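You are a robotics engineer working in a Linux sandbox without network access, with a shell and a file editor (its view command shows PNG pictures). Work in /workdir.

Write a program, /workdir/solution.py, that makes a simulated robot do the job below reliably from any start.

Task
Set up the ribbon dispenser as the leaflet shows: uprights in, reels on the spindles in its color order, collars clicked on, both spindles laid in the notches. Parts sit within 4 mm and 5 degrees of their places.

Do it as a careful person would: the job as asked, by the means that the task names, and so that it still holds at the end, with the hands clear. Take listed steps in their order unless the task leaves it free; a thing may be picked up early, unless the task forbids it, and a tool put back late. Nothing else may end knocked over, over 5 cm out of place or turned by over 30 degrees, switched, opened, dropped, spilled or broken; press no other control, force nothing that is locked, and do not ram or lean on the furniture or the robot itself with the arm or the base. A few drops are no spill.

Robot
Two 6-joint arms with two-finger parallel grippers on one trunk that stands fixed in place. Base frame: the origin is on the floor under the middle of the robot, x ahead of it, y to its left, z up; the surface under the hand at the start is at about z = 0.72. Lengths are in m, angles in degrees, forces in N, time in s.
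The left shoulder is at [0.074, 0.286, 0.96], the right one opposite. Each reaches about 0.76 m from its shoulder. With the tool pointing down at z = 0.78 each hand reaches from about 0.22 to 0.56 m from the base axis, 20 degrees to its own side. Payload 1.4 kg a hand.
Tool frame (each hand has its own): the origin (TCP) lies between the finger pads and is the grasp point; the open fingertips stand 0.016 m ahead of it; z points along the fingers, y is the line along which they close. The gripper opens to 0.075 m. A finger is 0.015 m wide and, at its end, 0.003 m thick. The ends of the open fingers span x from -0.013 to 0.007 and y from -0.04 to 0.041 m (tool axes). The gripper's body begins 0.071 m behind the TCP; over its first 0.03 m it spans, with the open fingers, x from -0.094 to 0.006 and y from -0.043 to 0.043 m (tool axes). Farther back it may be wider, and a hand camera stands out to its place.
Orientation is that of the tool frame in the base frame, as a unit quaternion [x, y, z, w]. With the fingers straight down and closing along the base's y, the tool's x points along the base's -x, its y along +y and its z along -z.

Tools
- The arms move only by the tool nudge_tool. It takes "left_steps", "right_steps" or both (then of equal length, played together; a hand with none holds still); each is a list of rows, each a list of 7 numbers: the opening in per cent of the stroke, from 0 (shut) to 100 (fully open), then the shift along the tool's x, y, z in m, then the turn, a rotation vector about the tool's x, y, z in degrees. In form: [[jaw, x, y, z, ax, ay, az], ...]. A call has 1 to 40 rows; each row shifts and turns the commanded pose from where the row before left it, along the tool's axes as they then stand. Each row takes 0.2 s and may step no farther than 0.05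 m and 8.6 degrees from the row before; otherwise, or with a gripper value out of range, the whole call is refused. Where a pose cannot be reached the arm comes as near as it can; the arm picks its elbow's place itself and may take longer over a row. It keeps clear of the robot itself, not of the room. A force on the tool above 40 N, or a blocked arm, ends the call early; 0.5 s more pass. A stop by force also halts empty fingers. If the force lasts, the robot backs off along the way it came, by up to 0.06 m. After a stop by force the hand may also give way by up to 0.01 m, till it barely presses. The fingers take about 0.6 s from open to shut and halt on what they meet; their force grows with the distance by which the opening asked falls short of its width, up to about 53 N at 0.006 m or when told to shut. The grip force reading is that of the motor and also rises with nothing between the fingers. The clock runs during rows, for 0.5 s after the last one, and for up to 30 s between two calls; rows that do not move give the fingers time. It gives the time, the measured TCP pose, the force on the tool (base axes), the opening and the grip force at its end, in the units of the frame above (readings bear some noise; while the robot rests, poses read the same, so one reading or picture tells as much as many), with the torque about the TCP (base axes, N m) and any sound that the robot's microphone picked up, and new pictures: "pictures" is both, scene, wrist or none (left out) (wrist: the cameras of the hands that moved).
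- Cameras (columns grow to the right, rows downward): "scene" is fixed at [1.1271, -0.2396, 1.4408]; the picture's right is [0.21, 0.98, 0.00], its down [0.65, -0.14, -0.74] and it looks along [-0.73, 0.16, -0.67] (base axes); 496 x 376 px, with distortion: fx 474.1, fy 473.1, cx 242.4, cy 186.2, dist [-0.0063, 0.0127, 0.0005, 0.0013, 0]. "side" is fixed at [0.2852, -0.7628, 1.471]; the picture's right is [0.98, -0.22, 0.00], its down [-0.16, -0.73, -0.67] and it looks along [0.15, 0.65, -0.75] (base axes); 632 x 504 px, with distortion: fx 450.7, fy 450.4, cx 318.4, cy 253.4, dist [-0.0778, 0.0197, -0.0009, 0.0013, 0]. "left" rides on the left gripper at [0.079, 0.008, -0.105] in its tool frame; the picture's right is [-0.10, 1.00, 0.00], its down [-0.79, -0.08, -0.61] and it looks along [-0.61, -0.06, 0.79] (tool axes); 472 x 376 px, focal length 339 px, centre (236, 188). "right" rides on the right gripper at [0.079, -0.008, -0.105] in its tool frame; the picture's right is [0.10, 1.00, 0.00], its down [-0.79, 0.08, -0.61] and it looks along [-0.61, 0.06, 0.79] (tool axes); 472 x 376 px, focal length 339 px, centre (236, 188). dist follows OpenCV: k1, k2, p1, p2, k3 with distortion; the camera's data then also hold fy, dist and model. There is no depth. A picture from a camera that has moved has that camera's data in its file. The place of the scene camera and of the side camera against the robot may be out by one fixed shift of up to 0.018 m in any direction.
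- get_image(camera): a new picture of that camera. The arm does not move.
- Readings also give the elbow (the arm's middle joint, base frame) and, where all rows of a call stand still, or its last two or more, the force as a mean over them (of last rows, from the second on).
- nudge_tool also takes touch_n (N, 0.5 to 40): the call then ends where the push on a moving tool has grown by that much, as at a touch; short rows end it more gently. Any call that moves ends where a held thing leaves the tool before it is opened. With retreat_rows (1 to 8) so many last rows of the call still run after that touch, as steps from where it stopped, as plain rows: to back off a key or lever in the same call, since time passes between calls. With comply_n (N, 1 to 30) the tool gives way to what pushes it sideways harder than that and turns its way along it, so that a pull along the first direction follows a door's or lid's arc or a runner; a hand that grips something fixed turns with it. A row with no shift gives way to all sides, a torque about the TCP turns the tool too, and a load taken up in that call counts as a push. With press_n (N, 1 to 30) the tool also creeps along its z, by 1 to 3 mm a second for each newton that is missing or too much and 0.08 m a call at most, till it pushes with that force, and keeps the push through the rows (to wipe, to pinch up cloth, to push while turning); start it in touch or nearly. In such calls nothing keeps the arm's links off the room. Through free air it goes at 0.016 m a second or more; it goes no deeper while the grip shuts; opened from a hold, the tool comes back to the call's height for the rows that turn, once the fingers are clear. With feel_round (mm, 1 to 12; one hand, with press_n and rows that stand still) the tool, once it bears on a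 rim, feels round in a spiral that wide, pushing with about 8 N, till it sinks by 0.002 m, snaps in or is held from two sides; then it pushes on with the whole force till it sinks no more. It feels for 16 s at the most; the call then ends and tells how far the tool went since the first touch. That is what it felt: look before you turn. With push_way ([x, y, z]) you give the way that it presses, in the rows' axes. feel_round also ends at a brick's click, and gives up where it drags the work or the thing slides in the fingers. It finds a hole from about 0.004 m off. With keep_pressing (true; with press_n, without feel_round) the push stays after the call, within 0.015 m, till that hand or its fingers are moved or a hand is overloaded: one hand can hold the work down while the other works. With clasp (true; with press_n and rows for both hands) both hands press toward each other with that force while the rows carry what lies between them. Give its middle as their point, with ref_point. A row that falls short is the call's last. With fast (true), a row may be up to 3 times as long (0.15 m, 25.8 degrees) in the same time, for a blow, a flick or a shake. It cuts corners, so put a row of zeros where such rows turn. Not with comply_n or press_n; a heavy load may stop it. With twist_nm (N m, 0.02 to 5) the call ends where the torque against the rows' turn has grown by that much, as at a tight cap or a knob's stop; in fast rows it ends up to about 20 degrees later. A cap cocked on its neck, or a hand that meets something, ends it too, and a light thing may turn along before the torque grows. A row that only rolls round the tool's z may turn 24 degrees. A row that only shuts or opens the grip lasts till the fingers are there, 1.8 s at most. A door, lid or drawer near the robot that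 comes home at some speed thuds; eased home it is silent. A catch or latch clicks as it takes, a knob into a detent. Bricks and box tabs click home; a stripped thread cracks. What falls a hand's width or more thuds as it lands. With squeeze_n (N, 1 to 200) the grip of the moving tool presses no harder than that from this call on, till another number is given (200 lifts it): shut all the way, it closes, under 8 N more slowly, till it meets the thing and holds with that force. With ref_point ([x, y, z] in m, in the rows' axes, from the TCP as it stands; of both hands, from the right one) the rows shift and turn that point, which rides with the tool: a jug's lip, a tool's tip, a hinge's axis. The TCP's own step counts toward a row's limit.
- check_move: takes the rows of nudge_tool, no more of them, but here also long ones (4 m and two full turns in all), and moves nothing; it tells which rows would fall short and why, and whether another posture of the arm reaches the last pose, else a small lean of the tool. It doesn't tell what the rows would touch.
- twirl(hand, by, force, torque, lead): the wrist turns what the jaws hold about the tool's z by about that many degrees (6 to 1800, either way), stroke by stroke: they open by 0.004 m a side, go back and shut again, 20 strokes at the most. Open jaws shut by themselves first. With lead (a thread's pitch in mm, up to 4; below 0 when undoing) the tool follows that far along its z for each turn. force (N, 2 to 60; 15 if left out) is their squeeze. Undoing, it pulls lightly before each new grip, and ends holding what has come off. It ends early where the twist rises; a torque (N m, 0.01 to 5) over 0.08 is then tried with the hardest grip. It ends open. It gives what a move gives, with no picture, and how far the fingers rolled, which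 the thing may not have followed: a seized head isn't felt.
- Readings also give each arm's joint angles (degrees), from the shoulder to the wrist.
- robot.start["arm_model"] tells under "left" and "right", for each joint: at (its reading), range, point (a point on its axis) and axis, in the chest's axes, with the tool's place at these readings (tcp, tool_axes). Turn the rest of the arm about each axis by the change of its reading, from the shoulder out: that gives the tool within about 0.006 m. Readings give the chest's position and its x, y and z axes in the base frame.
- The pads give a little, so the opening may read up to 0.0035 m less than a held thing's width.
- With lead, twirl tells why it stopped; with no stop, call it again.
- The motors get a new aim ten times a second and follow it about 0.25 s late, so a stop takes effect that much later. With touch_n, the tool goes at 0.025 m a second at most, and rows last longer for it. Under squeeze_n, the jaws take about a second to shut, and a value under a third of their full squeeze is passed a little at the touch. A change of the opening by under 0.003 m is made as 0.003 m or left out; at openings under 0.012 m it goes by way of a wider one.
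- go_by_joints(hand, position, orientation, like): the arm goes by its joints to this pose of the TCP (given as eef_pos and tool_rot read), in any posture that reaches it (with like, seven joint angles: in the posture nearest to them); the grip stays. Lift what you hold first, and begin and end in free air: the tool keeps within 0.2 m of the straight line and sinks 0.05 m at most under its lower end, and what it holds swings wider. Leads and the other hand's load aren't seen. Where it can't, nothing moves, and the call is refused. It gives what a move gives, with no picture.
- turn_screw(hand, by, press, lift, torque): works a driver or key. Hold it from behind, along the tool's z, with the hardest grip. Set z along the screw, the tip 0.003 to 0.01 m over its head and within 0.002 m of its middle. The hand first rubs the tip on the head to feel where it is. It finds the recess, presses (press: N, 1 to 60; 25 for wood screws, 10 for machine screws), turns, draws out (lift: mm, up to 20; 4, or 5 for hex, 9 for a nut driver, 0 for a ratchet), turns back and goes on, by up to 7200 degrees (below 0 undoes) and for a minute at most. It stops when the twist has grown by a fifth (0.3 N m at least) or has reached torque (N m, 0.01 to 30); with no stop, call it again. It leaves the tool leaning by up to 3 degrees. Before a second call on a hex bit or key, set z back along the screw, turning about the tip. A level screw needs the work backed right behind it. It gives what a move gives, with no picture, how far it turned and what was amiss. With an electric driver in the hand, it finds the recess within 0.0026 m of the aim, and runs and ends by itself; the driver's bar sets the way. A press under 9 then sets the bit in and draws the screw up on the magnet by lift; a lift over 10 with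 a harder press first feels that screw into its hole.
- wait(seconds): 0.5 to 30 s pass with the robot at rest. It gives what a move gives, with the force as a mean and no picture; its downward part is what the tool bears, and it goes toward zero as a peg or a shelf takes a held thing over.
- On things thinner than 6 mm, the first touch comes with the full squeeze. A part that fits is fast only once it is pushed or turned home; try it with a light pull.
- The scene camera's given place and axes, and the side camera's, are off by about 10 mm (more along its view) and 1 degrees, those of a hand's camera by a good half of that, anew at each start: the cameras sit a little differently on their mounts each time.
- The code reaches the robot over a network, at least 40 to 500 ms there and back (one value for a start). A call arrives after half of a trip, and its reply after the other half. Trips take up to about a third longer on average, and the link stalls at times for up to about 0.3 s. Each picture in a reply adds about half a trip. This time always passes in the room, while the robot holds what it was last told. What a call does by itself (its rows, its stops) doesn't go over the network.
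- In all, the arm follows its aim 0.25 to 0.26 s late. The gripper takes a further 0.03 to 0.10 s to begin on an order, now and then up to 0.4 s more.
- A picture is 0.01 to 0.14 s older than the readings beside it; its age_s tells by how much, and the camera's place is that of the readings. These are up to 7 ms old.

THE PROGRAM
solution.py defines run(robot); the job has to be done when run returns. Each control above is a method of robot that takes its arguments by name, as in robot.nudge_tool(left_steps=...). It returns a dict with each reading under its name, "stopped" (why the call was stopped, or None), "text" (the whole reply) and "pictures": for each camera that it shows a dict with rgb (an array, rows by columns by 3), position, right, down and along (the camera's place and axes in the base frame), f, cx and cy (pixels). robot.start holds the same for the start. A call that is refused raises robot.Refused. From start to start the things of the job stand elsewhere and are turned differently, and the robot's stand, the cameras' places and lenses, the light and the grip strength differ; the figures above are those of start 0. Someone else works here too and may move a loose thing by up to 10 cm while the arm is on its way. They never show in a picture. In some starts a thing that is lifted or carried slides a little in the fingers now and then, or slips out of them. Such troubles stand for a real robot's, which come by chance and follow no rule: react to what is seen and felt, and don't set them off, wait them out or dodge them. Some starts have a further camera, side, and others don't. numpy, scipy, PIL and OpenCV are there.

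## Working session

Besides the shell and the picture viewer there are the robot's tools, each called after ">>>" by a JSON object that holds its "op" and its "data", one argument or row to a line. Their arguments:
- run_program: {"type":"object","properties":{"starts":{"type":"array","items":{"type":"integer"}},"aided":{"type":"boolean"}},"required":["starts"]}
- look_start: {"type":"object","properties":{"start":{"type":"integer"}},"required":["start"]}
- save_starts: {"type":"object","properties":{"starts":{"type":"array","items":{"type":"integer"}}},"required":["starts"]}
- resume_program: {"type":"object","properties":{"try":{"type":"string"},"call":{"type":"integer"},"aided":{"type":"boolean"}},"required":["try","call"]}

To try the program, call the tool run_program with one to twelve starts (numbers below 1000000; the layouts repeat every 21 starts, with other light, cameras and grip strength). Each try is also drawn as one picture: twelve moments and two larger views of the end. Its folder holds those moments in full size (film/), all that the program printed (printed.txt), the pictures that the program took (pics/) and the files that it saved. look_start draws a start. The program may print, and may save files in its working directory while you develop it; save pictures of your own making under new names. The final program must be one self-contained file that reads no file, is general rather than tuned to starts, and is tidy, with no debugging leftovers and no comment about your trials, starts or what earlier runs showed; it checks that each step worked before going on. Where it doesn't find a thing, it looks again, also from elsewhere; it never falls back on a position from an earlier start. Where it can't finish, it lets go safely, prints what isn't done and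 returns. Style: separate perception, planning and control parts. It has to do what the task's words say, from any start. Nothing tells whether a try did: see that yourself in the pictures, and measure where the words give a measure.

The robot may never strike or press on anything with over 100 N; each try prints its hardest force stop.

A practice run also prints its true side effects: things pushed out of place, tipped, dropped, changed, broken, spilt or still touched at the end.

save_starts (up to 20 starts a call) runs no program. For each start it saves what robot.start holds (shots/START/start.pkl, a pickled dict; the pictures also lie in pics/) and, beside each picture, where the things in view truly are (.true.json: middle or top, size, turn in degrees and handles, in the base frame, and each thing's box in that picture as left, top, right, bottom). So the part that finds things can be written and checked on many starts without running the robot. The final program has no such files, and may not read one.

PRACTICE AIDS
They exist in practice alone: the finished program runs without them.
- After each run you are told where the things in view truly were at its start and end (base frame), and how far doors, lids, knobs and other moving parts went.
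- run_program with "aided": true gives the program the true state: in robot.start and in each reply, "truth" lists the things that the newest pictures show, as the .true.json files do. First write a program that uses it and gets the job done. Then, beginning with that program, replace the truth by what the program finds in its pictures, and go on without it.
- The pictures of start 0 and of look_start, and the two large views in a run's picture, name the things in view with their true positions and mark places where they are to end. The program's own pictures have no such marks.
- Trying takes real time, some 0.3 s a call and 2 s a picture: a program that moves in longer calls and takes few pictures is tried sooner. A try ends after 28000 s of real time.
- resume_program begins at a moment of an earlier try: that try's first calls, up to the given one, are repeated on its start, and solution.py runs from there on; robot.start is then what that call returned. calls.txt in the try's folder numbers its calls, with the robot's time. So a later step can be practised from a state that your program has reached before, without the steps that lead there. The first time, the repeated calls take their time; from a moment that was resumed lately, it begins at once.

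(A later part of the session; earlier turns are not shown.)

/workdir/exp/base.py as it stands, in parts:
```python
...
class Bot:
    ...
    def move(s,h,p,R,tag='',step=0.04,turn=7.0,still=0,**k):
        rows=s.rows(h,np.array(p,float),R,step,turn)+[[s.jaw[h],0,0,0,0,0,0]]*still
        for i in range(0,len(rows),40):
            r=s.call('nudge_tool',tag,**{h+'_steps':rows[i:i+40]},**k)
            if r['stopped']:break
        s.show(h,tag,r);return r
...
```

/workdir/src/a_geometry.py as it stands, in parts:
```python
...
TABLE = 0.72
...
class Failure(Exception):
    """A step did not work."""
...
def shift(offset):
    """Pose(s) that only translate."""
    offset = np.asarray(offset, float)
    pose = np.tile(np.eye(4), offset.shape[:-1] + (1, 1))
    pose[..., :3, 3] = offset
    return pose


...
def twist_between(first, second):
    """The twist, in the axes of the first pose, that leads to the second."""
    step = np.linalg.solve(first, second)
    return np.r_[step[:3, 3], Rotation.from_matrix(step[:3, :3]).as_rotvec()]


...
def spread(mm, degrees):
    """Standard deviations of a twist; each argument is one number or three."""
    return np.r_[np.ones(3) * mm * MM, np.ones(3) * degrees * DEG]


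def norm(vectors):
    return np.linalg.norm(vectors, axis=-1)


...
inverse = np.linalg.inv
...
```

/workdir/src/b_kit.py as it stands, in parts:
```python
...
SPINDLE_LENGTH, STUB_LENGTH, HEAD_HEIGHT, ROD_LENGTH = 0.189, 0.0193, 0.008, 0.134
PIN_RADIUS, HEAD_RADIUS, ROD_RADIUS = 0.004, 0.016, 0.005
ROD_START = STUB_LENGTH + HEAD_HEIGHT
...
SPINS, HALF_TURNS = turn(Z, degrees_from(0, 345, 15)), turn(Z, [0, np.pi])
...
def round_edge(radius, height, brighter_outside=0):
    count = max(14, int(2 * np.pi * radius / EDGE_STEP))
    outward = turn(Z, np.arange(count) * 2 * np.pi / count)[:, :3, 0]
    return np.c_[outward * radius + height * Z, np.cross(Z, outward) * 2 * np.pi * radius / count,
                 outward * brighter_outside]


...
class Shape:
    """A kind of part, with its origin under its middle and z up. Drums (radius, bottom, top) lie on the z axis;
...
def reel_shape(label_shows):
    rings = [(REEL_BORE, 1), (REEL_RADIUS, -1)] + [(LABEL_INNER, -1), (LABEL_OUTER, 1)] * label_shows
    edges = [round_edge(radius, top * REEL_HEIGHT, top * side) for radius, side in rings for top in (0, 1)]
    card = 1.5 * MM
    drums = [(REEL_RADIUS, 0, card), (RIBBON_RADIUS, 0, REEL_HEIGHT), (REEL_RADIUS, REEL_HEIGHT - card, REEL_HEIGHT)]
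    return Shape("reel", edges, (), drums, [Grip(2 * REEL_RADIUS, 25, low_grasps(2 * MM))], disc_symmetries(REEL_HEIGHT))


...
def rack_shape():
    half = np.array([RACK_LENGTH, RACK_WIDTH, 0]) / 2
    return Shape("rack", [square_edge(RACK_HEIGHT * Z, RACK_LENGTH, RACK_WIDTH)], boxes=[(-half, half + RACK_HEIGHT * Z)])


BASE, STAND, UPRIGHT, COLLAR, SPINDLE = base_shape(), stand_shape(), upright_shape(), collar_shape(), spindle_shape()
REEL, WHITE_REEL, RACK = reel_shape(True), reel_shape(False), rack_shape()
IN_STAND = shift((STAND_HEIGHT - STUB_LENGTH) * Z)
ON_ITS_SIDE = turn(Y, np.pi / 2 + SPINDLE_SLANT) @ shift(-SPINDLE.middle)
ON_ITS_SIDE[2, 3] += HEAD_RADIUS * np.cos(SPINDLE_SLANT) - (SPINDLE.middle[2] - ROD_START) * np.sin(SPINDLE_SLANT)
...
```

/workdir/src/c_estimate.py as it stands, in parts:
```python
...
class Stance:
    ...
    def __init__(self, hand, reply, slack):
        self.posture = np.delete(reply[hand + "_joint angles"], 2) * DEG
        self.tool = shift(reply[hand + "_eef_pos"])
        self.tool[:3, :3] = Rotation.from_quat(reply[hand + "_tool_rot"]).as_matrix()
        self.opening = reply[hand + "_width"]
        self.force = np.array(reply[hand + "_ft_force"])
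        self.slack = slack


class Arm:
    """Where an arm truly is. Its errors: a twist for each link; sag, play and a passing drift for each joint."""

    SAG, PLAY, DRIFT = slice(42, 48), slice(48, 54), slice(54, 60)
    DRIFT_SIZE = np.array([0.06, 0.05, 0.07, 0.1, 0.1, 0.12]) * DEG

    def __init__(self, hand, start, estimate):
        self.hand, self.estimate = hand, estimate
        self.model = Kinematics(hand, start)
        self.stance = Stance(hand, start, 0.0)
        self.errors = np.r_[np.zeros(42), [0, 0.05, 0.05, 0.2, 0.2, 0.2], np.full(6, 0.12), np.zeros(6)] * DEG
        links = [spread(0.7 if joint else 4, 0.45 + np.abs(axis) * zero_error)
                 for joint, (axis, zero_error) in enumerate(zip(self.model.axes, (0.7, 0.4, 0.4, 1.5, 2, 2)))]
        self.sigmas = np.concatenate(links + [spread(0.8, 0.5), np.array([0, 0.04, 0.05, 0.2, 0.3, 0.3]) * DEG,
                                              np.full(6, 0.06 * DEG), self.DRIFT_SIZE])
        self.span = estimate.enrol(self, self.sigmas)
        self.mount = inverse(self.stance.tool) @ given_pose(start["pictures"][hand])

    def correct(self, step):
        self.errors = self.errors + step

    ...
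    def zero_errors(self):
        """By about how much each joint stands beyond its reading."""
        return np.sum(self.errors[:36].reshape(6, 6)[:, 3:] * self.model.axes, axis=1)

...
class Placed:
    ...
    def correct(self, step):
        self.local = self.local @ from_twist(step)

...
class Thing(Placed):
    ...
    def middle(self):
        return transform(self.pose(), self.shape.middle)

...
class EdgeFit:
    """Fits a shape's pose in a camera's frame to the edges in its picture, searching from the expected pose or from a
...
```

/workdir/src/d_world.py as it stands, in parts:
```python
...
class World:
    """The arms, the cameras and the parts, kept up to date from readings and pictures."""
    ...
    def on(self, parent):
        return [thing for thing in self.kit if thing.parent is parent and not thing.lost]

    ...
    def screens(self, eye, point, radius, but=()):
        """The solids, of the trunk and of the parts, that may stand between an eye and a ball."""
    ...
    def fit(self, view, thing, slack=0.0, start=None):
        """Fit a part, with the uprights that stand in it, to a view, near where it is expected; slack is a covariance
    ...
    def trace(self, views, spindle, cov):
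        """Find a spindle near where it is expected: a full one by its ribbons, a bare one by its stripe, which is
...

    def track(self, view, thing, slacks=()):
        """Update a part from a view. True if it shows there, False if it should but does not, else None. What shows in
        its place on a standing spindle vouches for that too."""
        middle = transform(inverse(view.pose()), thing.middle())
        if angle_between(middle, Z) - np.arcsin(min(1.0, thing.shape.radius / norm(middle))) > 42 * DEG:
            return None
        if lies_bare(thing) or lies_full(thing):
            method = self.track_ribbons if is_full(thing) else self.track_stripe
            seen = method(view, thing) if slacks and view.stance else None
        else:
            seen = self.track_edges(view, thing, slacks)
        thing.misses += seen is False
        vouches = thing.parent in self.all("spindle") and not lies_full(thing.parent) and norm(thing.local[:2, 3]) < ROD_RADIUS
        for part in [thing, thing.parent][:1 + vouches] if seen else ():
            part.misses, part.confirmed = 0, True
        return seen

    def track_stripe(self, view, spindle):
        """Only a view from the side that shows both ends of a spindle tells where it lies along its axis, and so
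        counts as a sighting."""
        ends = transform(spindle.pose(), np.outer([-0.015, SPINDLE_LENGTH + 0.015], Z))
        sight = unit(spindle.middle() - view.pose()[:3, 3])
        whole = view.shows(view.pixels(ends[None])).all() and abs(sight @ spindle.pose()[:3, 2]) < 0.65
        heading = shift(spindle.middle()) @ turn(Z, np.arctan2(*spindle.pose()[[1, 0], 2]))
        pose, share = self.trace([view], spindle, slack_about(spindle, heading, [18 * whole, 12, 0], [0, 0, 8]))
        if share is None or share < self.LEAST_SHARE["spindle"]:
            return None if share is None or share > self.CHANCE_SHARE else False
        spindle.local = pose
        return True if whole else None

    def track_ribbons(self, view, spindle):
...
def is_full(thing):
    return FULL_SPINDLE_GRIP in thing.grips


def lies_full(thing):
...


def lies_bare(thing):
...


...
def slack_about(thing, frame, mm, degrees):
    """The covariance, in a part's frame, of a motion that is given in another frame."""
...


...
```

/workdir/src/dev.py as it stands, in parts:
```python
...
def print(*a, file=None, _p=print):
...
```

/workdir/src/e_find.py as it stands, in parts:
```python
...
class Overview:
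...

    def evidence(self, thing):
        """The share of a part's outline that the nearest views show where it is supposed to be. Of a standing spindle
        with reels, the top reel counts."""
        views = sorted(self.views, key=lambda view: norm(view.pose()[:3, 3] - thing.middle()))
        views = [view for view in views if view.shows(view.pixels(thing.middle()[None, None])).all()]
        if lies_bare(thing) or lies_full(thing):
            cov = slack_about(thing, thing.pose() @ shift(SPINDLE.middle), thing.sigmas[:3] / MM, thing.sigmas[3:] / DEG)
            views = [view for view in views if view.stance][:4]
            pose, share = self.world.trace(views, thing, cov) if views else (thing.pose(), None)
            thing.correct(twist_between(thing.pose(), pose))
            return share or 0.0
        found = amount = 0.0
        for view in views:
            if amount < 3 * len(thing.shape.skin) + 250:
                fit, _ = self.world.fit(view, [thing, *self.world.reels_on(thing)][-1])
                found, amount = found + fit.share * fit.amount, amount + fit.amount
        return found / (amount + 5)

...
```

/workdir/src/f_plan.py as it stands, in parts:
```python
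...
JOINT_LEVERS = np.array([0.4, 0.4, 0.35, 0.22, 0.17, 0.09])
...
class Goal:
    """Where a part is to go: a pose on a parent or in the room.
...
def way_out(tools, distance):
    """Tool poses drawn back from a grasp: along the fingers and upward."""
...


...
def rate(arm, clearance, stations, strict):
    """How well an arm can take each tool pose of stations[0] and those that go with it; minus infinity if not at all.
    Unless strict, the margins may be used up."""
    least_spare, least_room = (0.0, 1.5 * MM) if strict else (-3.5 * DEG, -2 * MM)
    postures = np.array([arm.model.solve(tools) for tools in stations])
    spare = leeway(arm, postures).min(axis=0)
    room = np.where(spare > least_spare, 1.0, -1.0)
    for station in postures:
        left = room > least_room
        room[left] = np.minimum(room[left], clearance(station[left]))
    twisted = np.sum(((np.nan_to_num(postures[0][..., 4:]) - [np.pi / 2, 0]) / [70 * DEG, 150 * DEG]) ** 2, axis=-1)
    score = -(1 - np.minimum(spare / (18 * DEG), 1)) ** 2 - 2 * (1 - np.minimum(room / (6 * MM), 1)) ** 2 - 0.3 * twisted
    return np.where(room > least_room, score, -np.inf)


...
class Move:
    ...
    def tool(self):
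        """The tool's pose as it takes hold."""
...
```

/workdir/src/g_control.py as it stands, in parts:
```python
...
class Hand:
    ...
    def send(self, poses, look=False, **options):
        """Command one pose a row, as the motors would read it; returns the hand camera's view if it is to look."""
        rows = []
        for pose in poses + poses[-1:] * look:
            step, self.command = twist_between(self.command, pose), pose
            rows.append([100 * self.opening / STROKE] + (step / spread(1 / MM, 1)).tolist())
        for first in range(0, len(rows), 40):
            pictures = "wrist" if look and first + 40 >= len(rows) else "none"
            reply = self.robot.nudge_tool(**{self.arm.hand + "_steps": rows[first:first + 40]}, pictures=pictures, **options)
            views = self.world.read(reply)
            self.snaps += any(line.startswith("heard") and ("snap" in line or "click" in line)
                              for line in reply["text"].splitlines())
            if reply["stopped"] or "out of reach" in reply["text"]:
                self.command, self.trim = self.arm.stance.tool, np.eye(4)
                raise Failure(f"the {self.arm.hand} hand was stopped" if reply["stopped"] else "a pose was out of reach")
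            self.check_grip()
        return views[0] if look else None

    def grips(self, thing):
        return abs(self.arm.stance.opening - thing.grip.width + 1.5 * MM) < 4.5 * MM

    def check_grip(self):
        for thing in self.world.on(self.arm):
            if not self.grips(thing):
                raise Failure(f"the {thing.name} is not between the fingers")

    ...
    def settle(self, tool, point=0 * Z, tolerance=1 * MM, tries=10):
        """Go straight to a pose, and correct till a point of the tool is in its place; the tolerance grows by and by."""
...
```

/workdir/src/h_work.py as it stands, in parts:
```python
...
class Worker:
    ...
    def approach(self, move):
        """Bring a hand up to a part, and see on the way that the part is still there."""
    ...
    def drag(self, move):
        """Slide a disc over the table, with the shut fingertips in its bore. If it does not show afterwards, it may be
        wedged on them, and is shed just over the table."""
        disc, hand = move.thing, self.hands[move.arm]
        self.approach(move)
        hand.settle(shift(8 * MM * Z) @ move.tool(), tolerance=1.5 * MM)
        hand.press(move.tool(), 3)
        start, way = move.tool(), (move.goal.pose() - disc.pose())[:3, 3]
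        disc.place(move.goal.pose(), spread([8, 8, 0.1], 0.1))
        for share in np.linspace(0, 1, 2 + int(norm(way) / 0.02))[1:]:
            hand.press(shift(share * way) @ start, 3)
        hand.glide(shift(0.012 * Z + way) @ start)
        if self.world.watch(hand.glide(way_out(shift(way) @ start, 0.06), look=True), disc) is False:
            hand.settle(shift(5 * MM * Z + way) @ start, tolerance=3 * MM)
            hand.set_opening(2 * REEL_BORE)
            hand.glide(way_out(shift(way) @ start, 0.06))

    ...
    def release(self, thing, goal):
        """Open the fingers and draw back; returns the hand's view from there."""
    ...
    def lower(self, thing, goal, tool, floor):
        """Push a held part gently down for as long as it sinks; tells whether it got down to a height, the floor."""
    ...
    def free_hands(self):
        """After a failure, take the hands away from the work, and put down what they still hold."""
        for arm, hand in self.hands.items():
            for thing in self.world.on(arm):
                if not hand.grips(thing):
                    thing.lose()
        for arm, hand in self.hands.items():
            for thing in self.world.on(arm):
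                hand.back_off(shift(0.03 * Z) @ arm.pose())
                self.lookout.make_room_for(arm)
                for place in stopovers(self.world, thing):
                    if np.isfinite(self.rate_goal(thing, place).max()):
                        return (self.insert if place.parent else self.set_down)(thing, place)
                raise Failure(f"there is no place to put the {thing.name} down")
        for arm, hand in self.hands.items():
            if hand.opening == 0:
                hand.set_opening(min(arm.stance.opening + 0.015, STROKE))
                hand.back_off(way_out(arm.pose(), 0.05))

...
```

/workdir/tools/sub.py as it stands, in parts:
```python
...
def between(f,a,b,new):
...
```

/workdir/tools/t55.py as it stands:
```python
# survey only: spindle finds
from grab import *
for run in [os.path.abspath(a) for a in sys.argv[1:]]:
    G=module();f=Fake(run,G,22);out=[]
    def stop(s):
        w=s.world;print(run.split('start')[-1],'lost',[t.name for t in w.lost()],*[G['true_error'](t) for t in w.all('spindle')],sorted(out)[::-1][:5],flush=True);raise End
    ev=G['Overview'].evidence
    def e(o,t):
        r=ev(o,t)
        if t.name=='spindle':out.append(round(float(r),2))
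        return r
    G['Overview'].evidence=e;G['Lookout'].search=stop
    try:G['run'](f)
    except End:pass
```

```bash
cd /workdir && ./ed <<'E'
sub('c','''        self.opening = reply[hand + "_width"]
        self.force = np.array(reply[hand + "_ft_force"])
        self.slack = slack
''','''        self.opening, self.squeeze, self.slack = reply[hand + "_width"], reply[hand + "_grip_force"], slack
''')
sub('c','''    """Where an arm truly is. Its errors: a twist for each link; sag, play and a passing drift for each joint."""''',
'''    """Where an arm truly is. Its errors: a twist for each link; sag, play and a passing drift for each joint. Its
    mishaps are the postures in which it could not go on."""''')
sub('c','self.hand, self.estimate = hand, estimate\n        self.model','self.hand, self.estimate, self.mishaps = hand, estimate, []\n        self.model')
sub('f','''    return np.where(room > least_room, score, -np.inf)''','''    for mishap in arm.mishaps:
        score -= 0.7 * np.exp(-(norm((postures - mishap) * JOINT_LEVERS).min(axis=0) / 0.07) ** 2)
    return np.where(room > least_room, score, -np.inf)''')
sub('g','''                self.command, self.trim = self.arm.stance.tool, np.eye(4)
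                raise Failure(f"the {self.arm.hand} hand was stopped" if reply["stopped"] else "a pose was out of reach")
''','''                self.give_up("was stopped" if reply["stopped"] else "cannot reach a pose")
''')
sub('g','''    def grips(self, thing):''','''    def give_up(self, reason):
        self.command, self.trim = self.arm.stance.tool, np.eye(4)
        self.arm.mishaps.append(self.arm.stance.posture + self.arm.zero_errors())
        raise Failure(f"the {self.arm.hand} hand {reason}")

    def wedged(self):
        return self.opening > 0 and self.arm.stance.squeeze > 15

    def grips(self, thing):''')
sub('g','''    def check_grip(self):
''','''    def check_grip(self):
        if self.wedged():
            raise Failure(f"something is caught between the open fingers of the {self.arm.hand} hand")
''')
sub('h','''            if hand.opening == 0:
''','''            if hand.opening == 0 or hand.wedged():
''')
sub('h','''        self.approach(move)
        hand.settle(way_out(move.tool(), 0.008), tries=1)''','''        self.approach(move)
        thing.confirmed = False
        hand.settle(way_out(move.tool(), 0.008), tries=1)''')
sub('b','''REEL, WHITE_REEL, RACK = reel_shape(True), reel_shape(False), rack_shape()
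''','''REEL, WHITE_REEL, RACK = reel_shape(True), reel_shape(False), rack_shape()
HEAD = Shape("head", [round_edge(HEAD_RADIUS, height) for height in (STUB_LENGTH, ROD_START)], drums=SPINDLE.drums[1:2])
''')
sub('d','''    def track(self, view''','''    def find_head(self, views, spindle):
        """Turn a bare spindle end for end if its head shows at the other end; tells whether it was turned, and what
        share of the head's edges was found."""
        poses, shares = shift(spindle.middle()) @ HALF_TURNS @ shift(-spindle.middle()) @ spindle.pose(), []
        for pose in poses:
            fits = [EdgeFit(view, HEAD, inverse(view.pose()) @ pose, np.diag(spread([2.5, 2.5, 6], 0) ** 2),
                            self.screens(view.pose()[:3, 3], spindle.middle(), SPINDLE.radius, [spindle]) @ view.pose())
                    for view in views]
            shares.append(np.average([fit.share for fit in fits] + [self.CHANCE_SHARE], 0, [fit.amount for fit in fits] + [10]))
        turned = bool(shares[1] > max(shares[0] + 0.1, 0.48))
        spindle.local = poses[int(turned)]
        return turned, shares[turned]

    def track(self, view''')
sub('d','''        return True if whole else None
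''','''        return True if whole and not self.find_head([view], spindle)[0] else None
''')
between('e','        if lies_bare(thing) or lies_full(thing):\n            cov','        found = amount = 0.0','''        if lies_bare(thing) or lies_full(thing):
            return self.spindle_evidence([view for view in views if view.stance], thing)
''')
sub('e','''    def evidence(self, thing):''','''    def spindle_evidence(self, views, spindle, headed=False):
        """How well some views show a lying spindle, which is moved to where they do so best. A bare one needs a head."""
        sigmas = spindle.sigmas / spread(1, 1)
        cov = slack_about(spindle, spindle.pose() @ shift(SPINDLE.middle), sigmas[:3], sigmas[3:])
        pose, share = self.world.trace(views[:4], spindle, cov) if views else (spindle.pose(), None)
        spindle.correct(twist_between(spindle.pose(), pose))
        if headed or is_full(spindle) or share is None or share < World.CHANCE_SHARE:
            return share or 0.0
        turned, head_share = self.world.find_head([view for view in self.views if view.stance], spindle)
        return min(self.spindle_evidence(views, spindle, True) if turned else share, head_share + 0.3)

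    def evidence(self, thing):''')
E
grep -n "does not get to its place" -B8 src/g_control.py | tail -4; cd tools; (timeout 570 python3 t55.py ../runs/023_start* > /tmp/a.txt 2>&1 &); timeout 570 python3 t55.py ../runs/022_start* > /tmp/b.txt 2>&1; sleep 15; cat /tmp/a.txt /tmp/b.txt
```

```text
2592 solution.py
111-            if lack < tolerance * (1 + attempt / 8):
112-                return
113-            if attempt >= 2 and lack > 0.012:
114:                raise Failure(f"the {self.arm.hand} hand does not get to its place")
148 lost [] err[-0.2  7.4  0.2] tilt94/94 err[0.5 6.5 2.7] tilt94/95 [0.97, 0.95, 0.11, 0.11, 0.09]
149 lost [] err[-0.5  0.4  0.4] tilt94/94 err[-1.8  0.6  3.3] tilt94/95 [0.98, 0.96, 0.1, 0.1, 0.08]
151 lost [] err[2.3 0.2 1.8] tilt94/95 err[4.2 1.5 1.7] tilt94/96 [0.96, 0.89, 0.1, 0.1, 0.1]
154 lost [] err[ 0.9 -3.4 -1.2] tilt94/94 err[ 2.  -0.1 -1.8] tilt94/94 [0.96, 0.84, 0.84, 0.84, 0.71]
156 lost [] err[ 2.  -6.  -0.6] tilt0/0 err[ 7.4 -6.1  0.6] tilt94/96 [0.97, 0.8, 0.16, 0.15]
158 lost [] err[1.9 3.7 1.4] tilt94/96 err[ 3.3  2.4 -2. ] tilt86/90 [0.97, 0.92, 0.31, 0.31, 0.14]
159 lost [] err[ 6.3 -2.3  2.7] tilt94/94 err[ 3.4 -0.2  2.8] tilt94/95 [0.93, 0.91, 0.15, 0.15, 0.14]
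160 lost [] err[ 2.3 -2.4  0.2] tilt94/94 err[ 1.  -2.4 -2.1] tilt86/89 [0.97, 0.86, 0.09, 0.08, 0.07]
162 lost [] err[-5.3 -0.9  0.4] tilt94/95 err[28.6 -0.1  6. ] tilt90/94 [0.96, 0.83, 0.82, 0.81, 0.81]
163 lost [] err[-7.5 -1.3  0.6] tilt94/95 err[-9.2 -1.2  1. ] tilt94/95 [0.97, 0.94, 0.08, 0.07, 0.06]
164 lost [] err[-9.3 -2.  -0.6] tilt0/0 err[-9.1 -1.1 -0.6] tilt0/0 [0.8, 0.7, 0.68]
166 lost [] err[-2.3  0.5  0.9] tilt94/95 err[-1.8 -0.3  1.3] tilt94/95 [0.95, 0.94, 0.13, 0.12, 0.08]
126 lost [] err[-2.7  2.5  1.1] tilt94/96 err[0.8 0.5 1.3] tilt94/93 [0.96, 0.89, 0.15, 0.15, 0.14]
127 lost [] err[0.8 2.2 2.2] tilt94/96 err[-0.1  2.1  1.2] tilt94/95 [0.97, 0.95, 0.1, 0.1, 0.09]
129 lost [] err[ 8.2 -0.1  1.3] tilt94/96 err[ 5.6 -1.6  2.8] tilt94/95 [0.96, 0.96, 0.19, 0.18, 0.12]
131 lost [] err[-9.  -2.6  1.2] tilt94/95 err[-8.7 -3.1  2.1] tilt94/95 [0.93, 0.93, 0.06, 0.06, 0.05]
132 lost [] err[ 5.6 -3.9 -0.7] tilt94/96 err[ 4.7 -5.5  2.4] tilt94/95 [0.96, 0.95, 0.06, 0.06, 0.03]
133 lost [] err[-1.8  2.5 -0.6] tilt94/94 err[-2.4  1.8  4.9] tilt94/98 [0.95, 0.94, 0.11, 0.1, 0.09]
134 lost [] err[ 4.2  4.3 -0. ] tilt94/94 err[2.4 3.4 1.1] tilt94/95 [0.98, 0.97, 0.09, 0.08, 0.04]
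136 lost [] err[-6.2  3.1 -0.1] tilt94/94 err[-7.8  4.1  1.2] tilt94/94 [0.96, 0.93, 0.12, 0.12, 0.1]
137 lost [] err[ 1.3 -1.5  1.4] tilt94/96 err[ 3.4 -3.8 -2.5] tilt86/92 [0.97, 0.92, 0.16, 0.16, 0.06]
138 lost [] err[2.9 3.7 3.3] tilt94/95 err[1.3 9.1 1.6] tilt94/95 [0.93, 0.89, 0.13, 0.13, 0.12]
140 lost [] err[ 2.2 -1.1  2. ] tilt94/94 err[ 1.9 -1.2  1.3] tilt94/94 [0.96, 0.89, 0.12, 0.12, 0.11]
146 lost [] err[-3.3  2.5  1.2] tilt94/93 err[-1.6  1.2  0.9] tilt94/94 [0.92, 0.88, 0.09, 0.09, 0.08]
```

```bash
cd /workdir && ./ed <<'E'
sub('g','''raise Failure(f"the {self.arm.hand} hand does not get to its place")''','''self.give_up("does not get to its place")''')
sub('g','''        self.command, self.trim = self.arm.stance.tool, np.eye(4)
        self.arm.mishaps''','''        self.arm.mishaps''')
sub('g','''                self.give_up("was stopped"''','''                self.command, self.trim = self.arm.stance.tool, np.eye(4)
                self.give_up("was stopped"''')
E
grep -n "spindle" runs/023_start162/dev.txt | grep -v EVID | grep "PLAN\|trace\|SURE\|DONE" | head -24 | cut -c1-150;  grep "EVID spindle \[2[0-9][0-9]" runs/023_start162/dev.txt | head -5
```

```text
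2592 solution.py
126:  PLAN spindle w10 at [629.7  53.1 731.4] -1.07 7.2s right pitch 130 h66 [378.6 -83.  738. ]
157:SURE? spindle 0 False
159:    trace spindle True 0.91 moved [2.5 0.4 0. ] err[-6.7 -2.1 -0.1] tilt94/94
160:DONE spindle None
344:  PLAN spindle w10 at [278.6  28.9 732. ] -2.03 5.4s right pitch 70 h52 [491.4 103.  738. ]
367:SURE? spindle 0 False
374:    trace spindle True 0.91 moved [ 30.2 -18.2  -0. ] err[-8.6  0.2 -0.1] tilt94/94
375:  PLAN spindle w10 at [442.4 135.2 730.9] -0.20 2.2s left pitch -50 h74 direct
416:SURE? spindle 0 False
421:DONE spindle [-0.2 -0.2 -0.   0.1 -0.  -0. ]
699:  PLAN spindle w10 at [ 458.3 -136.1  730.9] -0.05 2.3s right pitch 90 h130 direct
741:DONE spindle [-0.3 -0.6 -0.1  0.2 -0.1 -0. ]
1270:SURE? spindle 0 False
1278:  PLAN spindle w58 at [419.1 243.3 821.3] -0.64 0.3s right pitch 70 h93 [ 225.7 -170.   746.4]
1307:    trace spindle True 0.76 0.79 moved [0. 0. 0.] err[-11.6   0.4  -0.3] tilt86/89
1318:    trace spindle True 0.62 0.82 moved [0. 0. 0.] err[-16.    1.   -0.6] tilt90/90
1321:  PLAN spindle w58 at [ 322.3 -170.5  746.3] -0.04 0.1s right pitch 100 h92 direct
1323:    trace spindle True 0.53 0.57 moved [0. 0. 0.] err[-13.7   0.5  -0.7] tilt90/90
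1326:    trace spindle True 0.51 0.51 moved [0. 0. 0.] err[-13.4   0.3  -0.7] tilt90/90
1337:    trace spindle True 0.41 0.45 moved [0. 0. 0.] err[-12.7  -0.8  -0.2] tilt91/91
1346:    trace spindle True 0.38 0.41 moved [0. 0. 0.] err[-8.9 -2.2 -0.2] tilt90/89
1356:    trace spindle True 0.75 0.78 moved [ 0.2 -0.  -0.1] err[-8.8 -2.2  0.8] tilt90/90
1387:    trace spindle True 0.62 0.65 moved [0. 0. 0.] err[-7.7 -3.1 -1.1] tilt90/90
1397:    trace spindle True 0.81 0.84 moved [0. 0. 0.] err[-7.6 -2.6 -0.5] tilt90/90
  EVID spindle [268.2  27.6 730.5] 0.79 err[18.2 -1.4  4.5] tilt90/95
  EVID spindle [278.6  28.9 732. ] 0.83 err[28.6 -0.1  6. ] tilt90/94
  EVID spindle [245.5  30.1 729. ] 0.72 err[-4.5  1.1  3. ] tilt90/96
  EVID spindle [293.9  27.9 729. ] 0.81 
  EVID spindle [232.4  28.2 729.4] 0.70 err[-17.6  -0.8   3.4] tilt90/95
```

```bash
cd /workdir && sed -n 344,375p runs/023_start162/dev.txt | grep -v lack | cut -c1-130; grep -n "PIC" runs/023_start162/dev.txt | head -14 | cut -d' ' -f1,3 | tr '\n' ' '; python3 tools/pv.py runs/023_start162 '10,12,18,20' 2 1
```

```text
  PLAN spindle w10 at [278.6  28.9 732. ] -2.03 5.4s right pitch 70 h52 [491.4 103.  738. ]
#125 t330 l nu 22 [ 323.   414.2 1106.9] F [3.5 3.5 5.9] w27.4 g0 
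#126 t334 r nu 16 [250.5  50.  800. ] F [-0.4  1.1  1.6] w27.2 g0 PIC
#127 t337 r nu 6 [244.4  46.7 775.2] F [ 0.9  0.7 -0.1] w27.2 g0 PIC
#128 t339 r nu 5 [236.8  47.3 757.9] F [ 0.4 -0.4 -0.4] w27.2 g0 
#129 t341 r nu 4 [233.1  47.4 747.2] F [ 0.4 -0.2  1.1] w27.2 g0 
#130 t343 r nu 4 [231.4  45.8 736.3] F [ 1.  -0.7  0.9] w27.2 g0 
#131 t344 r nu 2 [231.3  46.  736.3] F [ 0.  -0.8  1.4] w10.7 g56 
#132 t347 r nu 9 [230.7  44.5 767.7] F [ 1.1  0.5 -1.7] w10.7 g56 PIC
  route 4 1.2s [ 58.7  70.2  52.6  41.2 113.9 -92.6]
#133 t355 r nu 31 [439.7 150.  782.7] F [-1.7 -3.6 -0.6] w10.7 g56 PIC
    see stand True 0.90(5.5) 0.92(1.1) n106 moved [-2.6  0.2  0. ] 0.0d 
    see stand True 0.84(4.7) 0.84(1.1) n64 moved [-2.2  0.1 -0. ] 0.0d 
#134 t357 r nu 6 [445.9 153.7 774.6] F [ -6.9 -13.3   6.2] w10.7 g56 
#135 t359 r nu 7 [448.5 155.6 768.9] F [0.5 3.1 3.8] w10.7 g56 
#136 t361 r nu 2 [443.  155.5 755.9] F [2.8 3.9 1.2] w26.5 g0 
#137 t364 r nu 9 [422.6 153.4 805.8] F [ 1.7  3.7 -0.5] w26.5 g0 PIC
SURE? spindle 0 False
#138 t371 r nu 31 [ 320.8 -424.8 1123.8] F [ 3.  -0.7  3.9] w26.5 g0 
#139 t377 l nu 26 [420.  181.2 907.2] F [-0.7  0.7 -0.1] w74.6 g0 PIC
    see red reel True 0.93(4.7) 0.92(1.2) n254 moved [-2.8  0.2  0. ] 0.0d err[-8.2  0.2  0.2] tilt0/0
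    see yellow reel True 0.90(6.6) 0.92(1.4) n203 moved [-3.7 -0.8  0. ] 0.0d err[-10.5  -1.    0.2] tilt0/0
    see pink reel True 0.88(5.3) 0.90(1.2) n54 moved [-3.3 -0.5  0. ] 0.0d err[-10.6  -1.7   0.1] tilt0/0
    see purple reel True 0.56(2.2) 0.83(1.5) n34 moved [-3.9 -0.6  0. ] 0.0d err[-11.6  -1.4   0. ] tilt0/0
    trace spindle True 0.91 moved [ 30.2 -18.2  -0. ] err[-8.6  0.2 -0.1] tilt94/94
  PLAN spindle w10 at [442.4 135.2 730.9] -0.20 2.2s left pitch -50 h74 direct
7:#7 l 8:#8 l 9:#9 l 10:#10 l 11:#11 l 12:#12 l 13:#13 l 15:#15 r 16:#16 r 17:#17 r 18:#18 r 19:#19 r 20:#20 r 21:#21 r 
```

View /workdir/v/a.jpg

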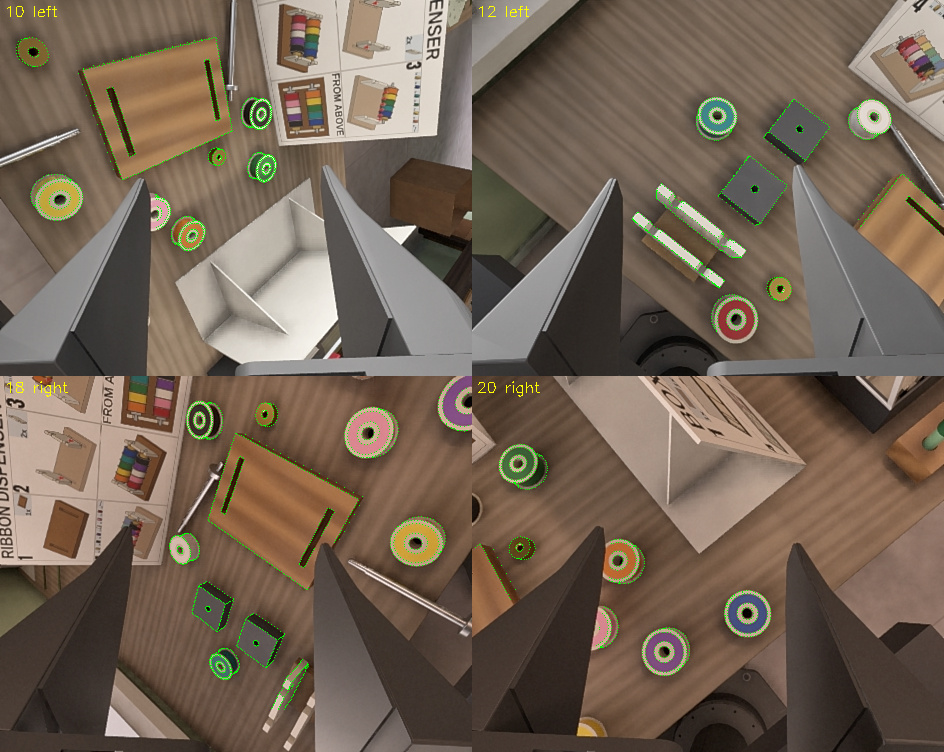

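```bash
cd /workdir && ./ed <<'E'
between('d','    def find_head','    def track(self, view','''    def head_share(self, views, spindle, pose):
        """The share of the edges of a bare spindle's head that some views show, if it has a certain pose."""
        fits = [EdgeFit(view, HEAD, inverse(view.pose()) @ pose, np.diag(spread([2.5, 2.5, 6], 0) ** 2),
                        self.screens(view.pose()[:3, 3], spindle.middle(), SPINDLE.radius, [spindle]) @ view.pose())
                for view in views]
        return np.average([fit.share for fit in fits] + [self.CHANCE_SHARE], weights=[fit.amount for fit in fits] + [10])

    def find_head(self, views, spindle, slides=(0.0,)):
        """Turn a bare spindle end for end, or slide it along, if its head shows better so; returns how well it does."""
        share = self.head_share(views, spindle, spindle.pose())
        if share < 0.68:
            poses = [shift(spindle.middle()) @ half_turn @ shift(-spindle.middle()) @ spindle.pose() @ shift(slide * Z)
                     for half_turn in HALF_TURNS for slide in slides]
            shares = [self.head_share(views, spindle, pose) for pose in poses]
            if max(shares) > max(share + 0.1, 0.5):
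                spindle.local, share = poses[np.argmax(shares)], max(shares)
        return share

''')
sub('d','''        return True if whole and not self.find_head([view], spindle)[0] else None
''','''        if not whole:
            return None
        self.find_head([view], spindle)
        return True
''')
between('e','    def spindle_evidence','    def evidence(self','''    def spindle_evidence(self, views, spindle):
        """How well some views show a lying spindle, which is moved to where they do so best. A bare one needs a head."""
        def trace():
            sigmas = spindle.sigmas / spread(1, 1)
            cov = slack_about(spindle, spindle.pose() @ shift(SPINDLE.middle), sigmas[:3], sigmas[3:])
            pose, share = self.world.trace(views[:4], spindle, cov)
            spindle.correct(twist_between(spindle.pose(), pose))
            return share or 0.0

        evidence = trace() if views else 0.0
        if is_full(spindle) or evidence < World.LEAST_SHARE["spindle"]:
            return evidence
        head = self.world.find_head([view for view in self.views if view.stance], spindle, np.linspace(-0.036, 0.036, 7))
        return min(trace(), head + 0.22)

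''')
E
cd tools; (time timeout 570 python3 t55.py ../runs/023_start{154,162,158,160} ../runs/012_start{49,57} ../runs/*_start{99,120} > /tmp/a.txt 2>&1 &); timeout 570 python3 t55.py ../runs/022_start{133,137,146} ../runs/014_start62 ../runs/*_start104 > /tmp/b.txt 2>&1; sleep 60; cat /tmp/a.txt /tmp/b.txt
```

```text
2604 solution.py
154 lost [] err[ 0.7 -3.5 -1.2] tilt94/94 err[ 2.  -0.1 -1.8] tilt94/94 [0.96, 0.85, 0.84, 0.84, 0.84]
162 lost [] err[-4.8 -1.3 -0. ] tilt94/95 err[-6.4  0.   6.6] tilt90/95 [0.96, 0.87, 0.1, 0.1, 0.07]
158 lost [] err[1.4 3.6 2.2] tilt94/96 err[ 2.6  2.3 -0. ] tilt86/89 [0.97, 0.93, 0.31, 0.31, 0.14]
160 lost [] err[ 2.3 -2.4  0.2] tilt94/94 err[ 1.7 -1.1 -2.9] tilt86/89 [0.97, 0.89, 0.84, 0.84, 0.83]
49 lost [] err[-0.6 -1.5 -0.4] tilt94/93 err[-0.6  0.3  3.6] tilt94/95 [0.96, 0.73, 0.72, 0.72, 0.72]
133 lost [] err[-2.   2.4 -0.5] tilt94/94 err[-2.3  1.6  5.8] tilt94/99 [0.95, 0.93, 0.11, 0.1, 0.09]
137 lost [] err[ 1.  -1.4  1.9] tilt94/96 err[ 1.7 -2.5  0.2] tilt86/91 [0.97, 0.93, 0.16, 0.16, 0.06]
146 lost [] err[-2.8  1.8  1.7] tilt94/95 err[-4.1  2.6  2.4] tilt94/94 [0.93, 0.91, 0.84, 0.09, 0.09]
62 lost [] err[-1.4  0.2  1.4] tilt94/95 err[-3.7  2.   2.8] tilt94/96 [0.96, 0.91, 0.15, 0.13, 0.13]
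104 lost [] err[-3.   2.1  2.6] tilt94/95 err[-4.2  4.5  1.4] tilt94/96 [0.91, 0.88, 0.84, 0.83, 0.8]
```

```bash
cd /workdir && cat /tmp/a.txt | tail -4; ./ed <<'E'
sub('h','''                raise Failure(f"there is no place to put the {thing.name} down")
''','''                self.let_go()
''')
sub('h','''    def free_hands(self):''','''    def let_go(self):
        """As a last resort, lower what a hand still holds till it rests on something, and open the fingers there."""
        for arm in self.hands:
            for thing in self.world.on(arm):
                start = arm.pose()
                self.lower(thing, Goal(None, thing.pose()), lambda height: shift(height * Z) @ start, TABLE - start[2, 3])
                self.release(thing, Goal(None, thing.pose(), play=spread(5, 5)))

    def free_hands(self):''')
sub('i','''    except Failure as failure:
        print(f"Stopped''','''    except (Failure, robot.Refused) as failure:
        print(f"Stopped''')
sub('i','(worker.free_hands, worker.lookout.park_both)','(worker.free_hands, worker.let_go, worker.lookout.park_both)')
sub('i','''        except Failure as failure:
            print(f"Could''','''        except (Failure, robot.Refused) as failure:
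            print(f"Could''')
E
timeout 500 python3 tools/ideal.py runs/014_start46
```

```text
162 lost [] err[-4.8 -1.3 -0. ] tilt94/95 err[-6.4  0.   6.6] tilt90/95 [0.96, 0.87, 0.1, 0.1, 0.07]
158 lost [] err[1.4 3.6 2.2] tilt94/96 err[ 2.6  2.3 -0. ] tilt86/89 [0.97, 0.93, 0.31, 0.31, 0.14]
160 lost [] err[ 2.3 -2.4  0.2] tilt94/94 err[ 1.7 -1.1 -2.9] tilt86/89 [0.97, 0.89, 0.84, 0.84, 0.83]
49 lost [] err[-0.6 -1.5 -0.4] tilt94/93 err[-0.6  0.3  3.6] tilt94/95 [0.96, 0.73, 0.72, 0.72, 0.72]
2612 solution.py
46: The dispenser is set up.
```

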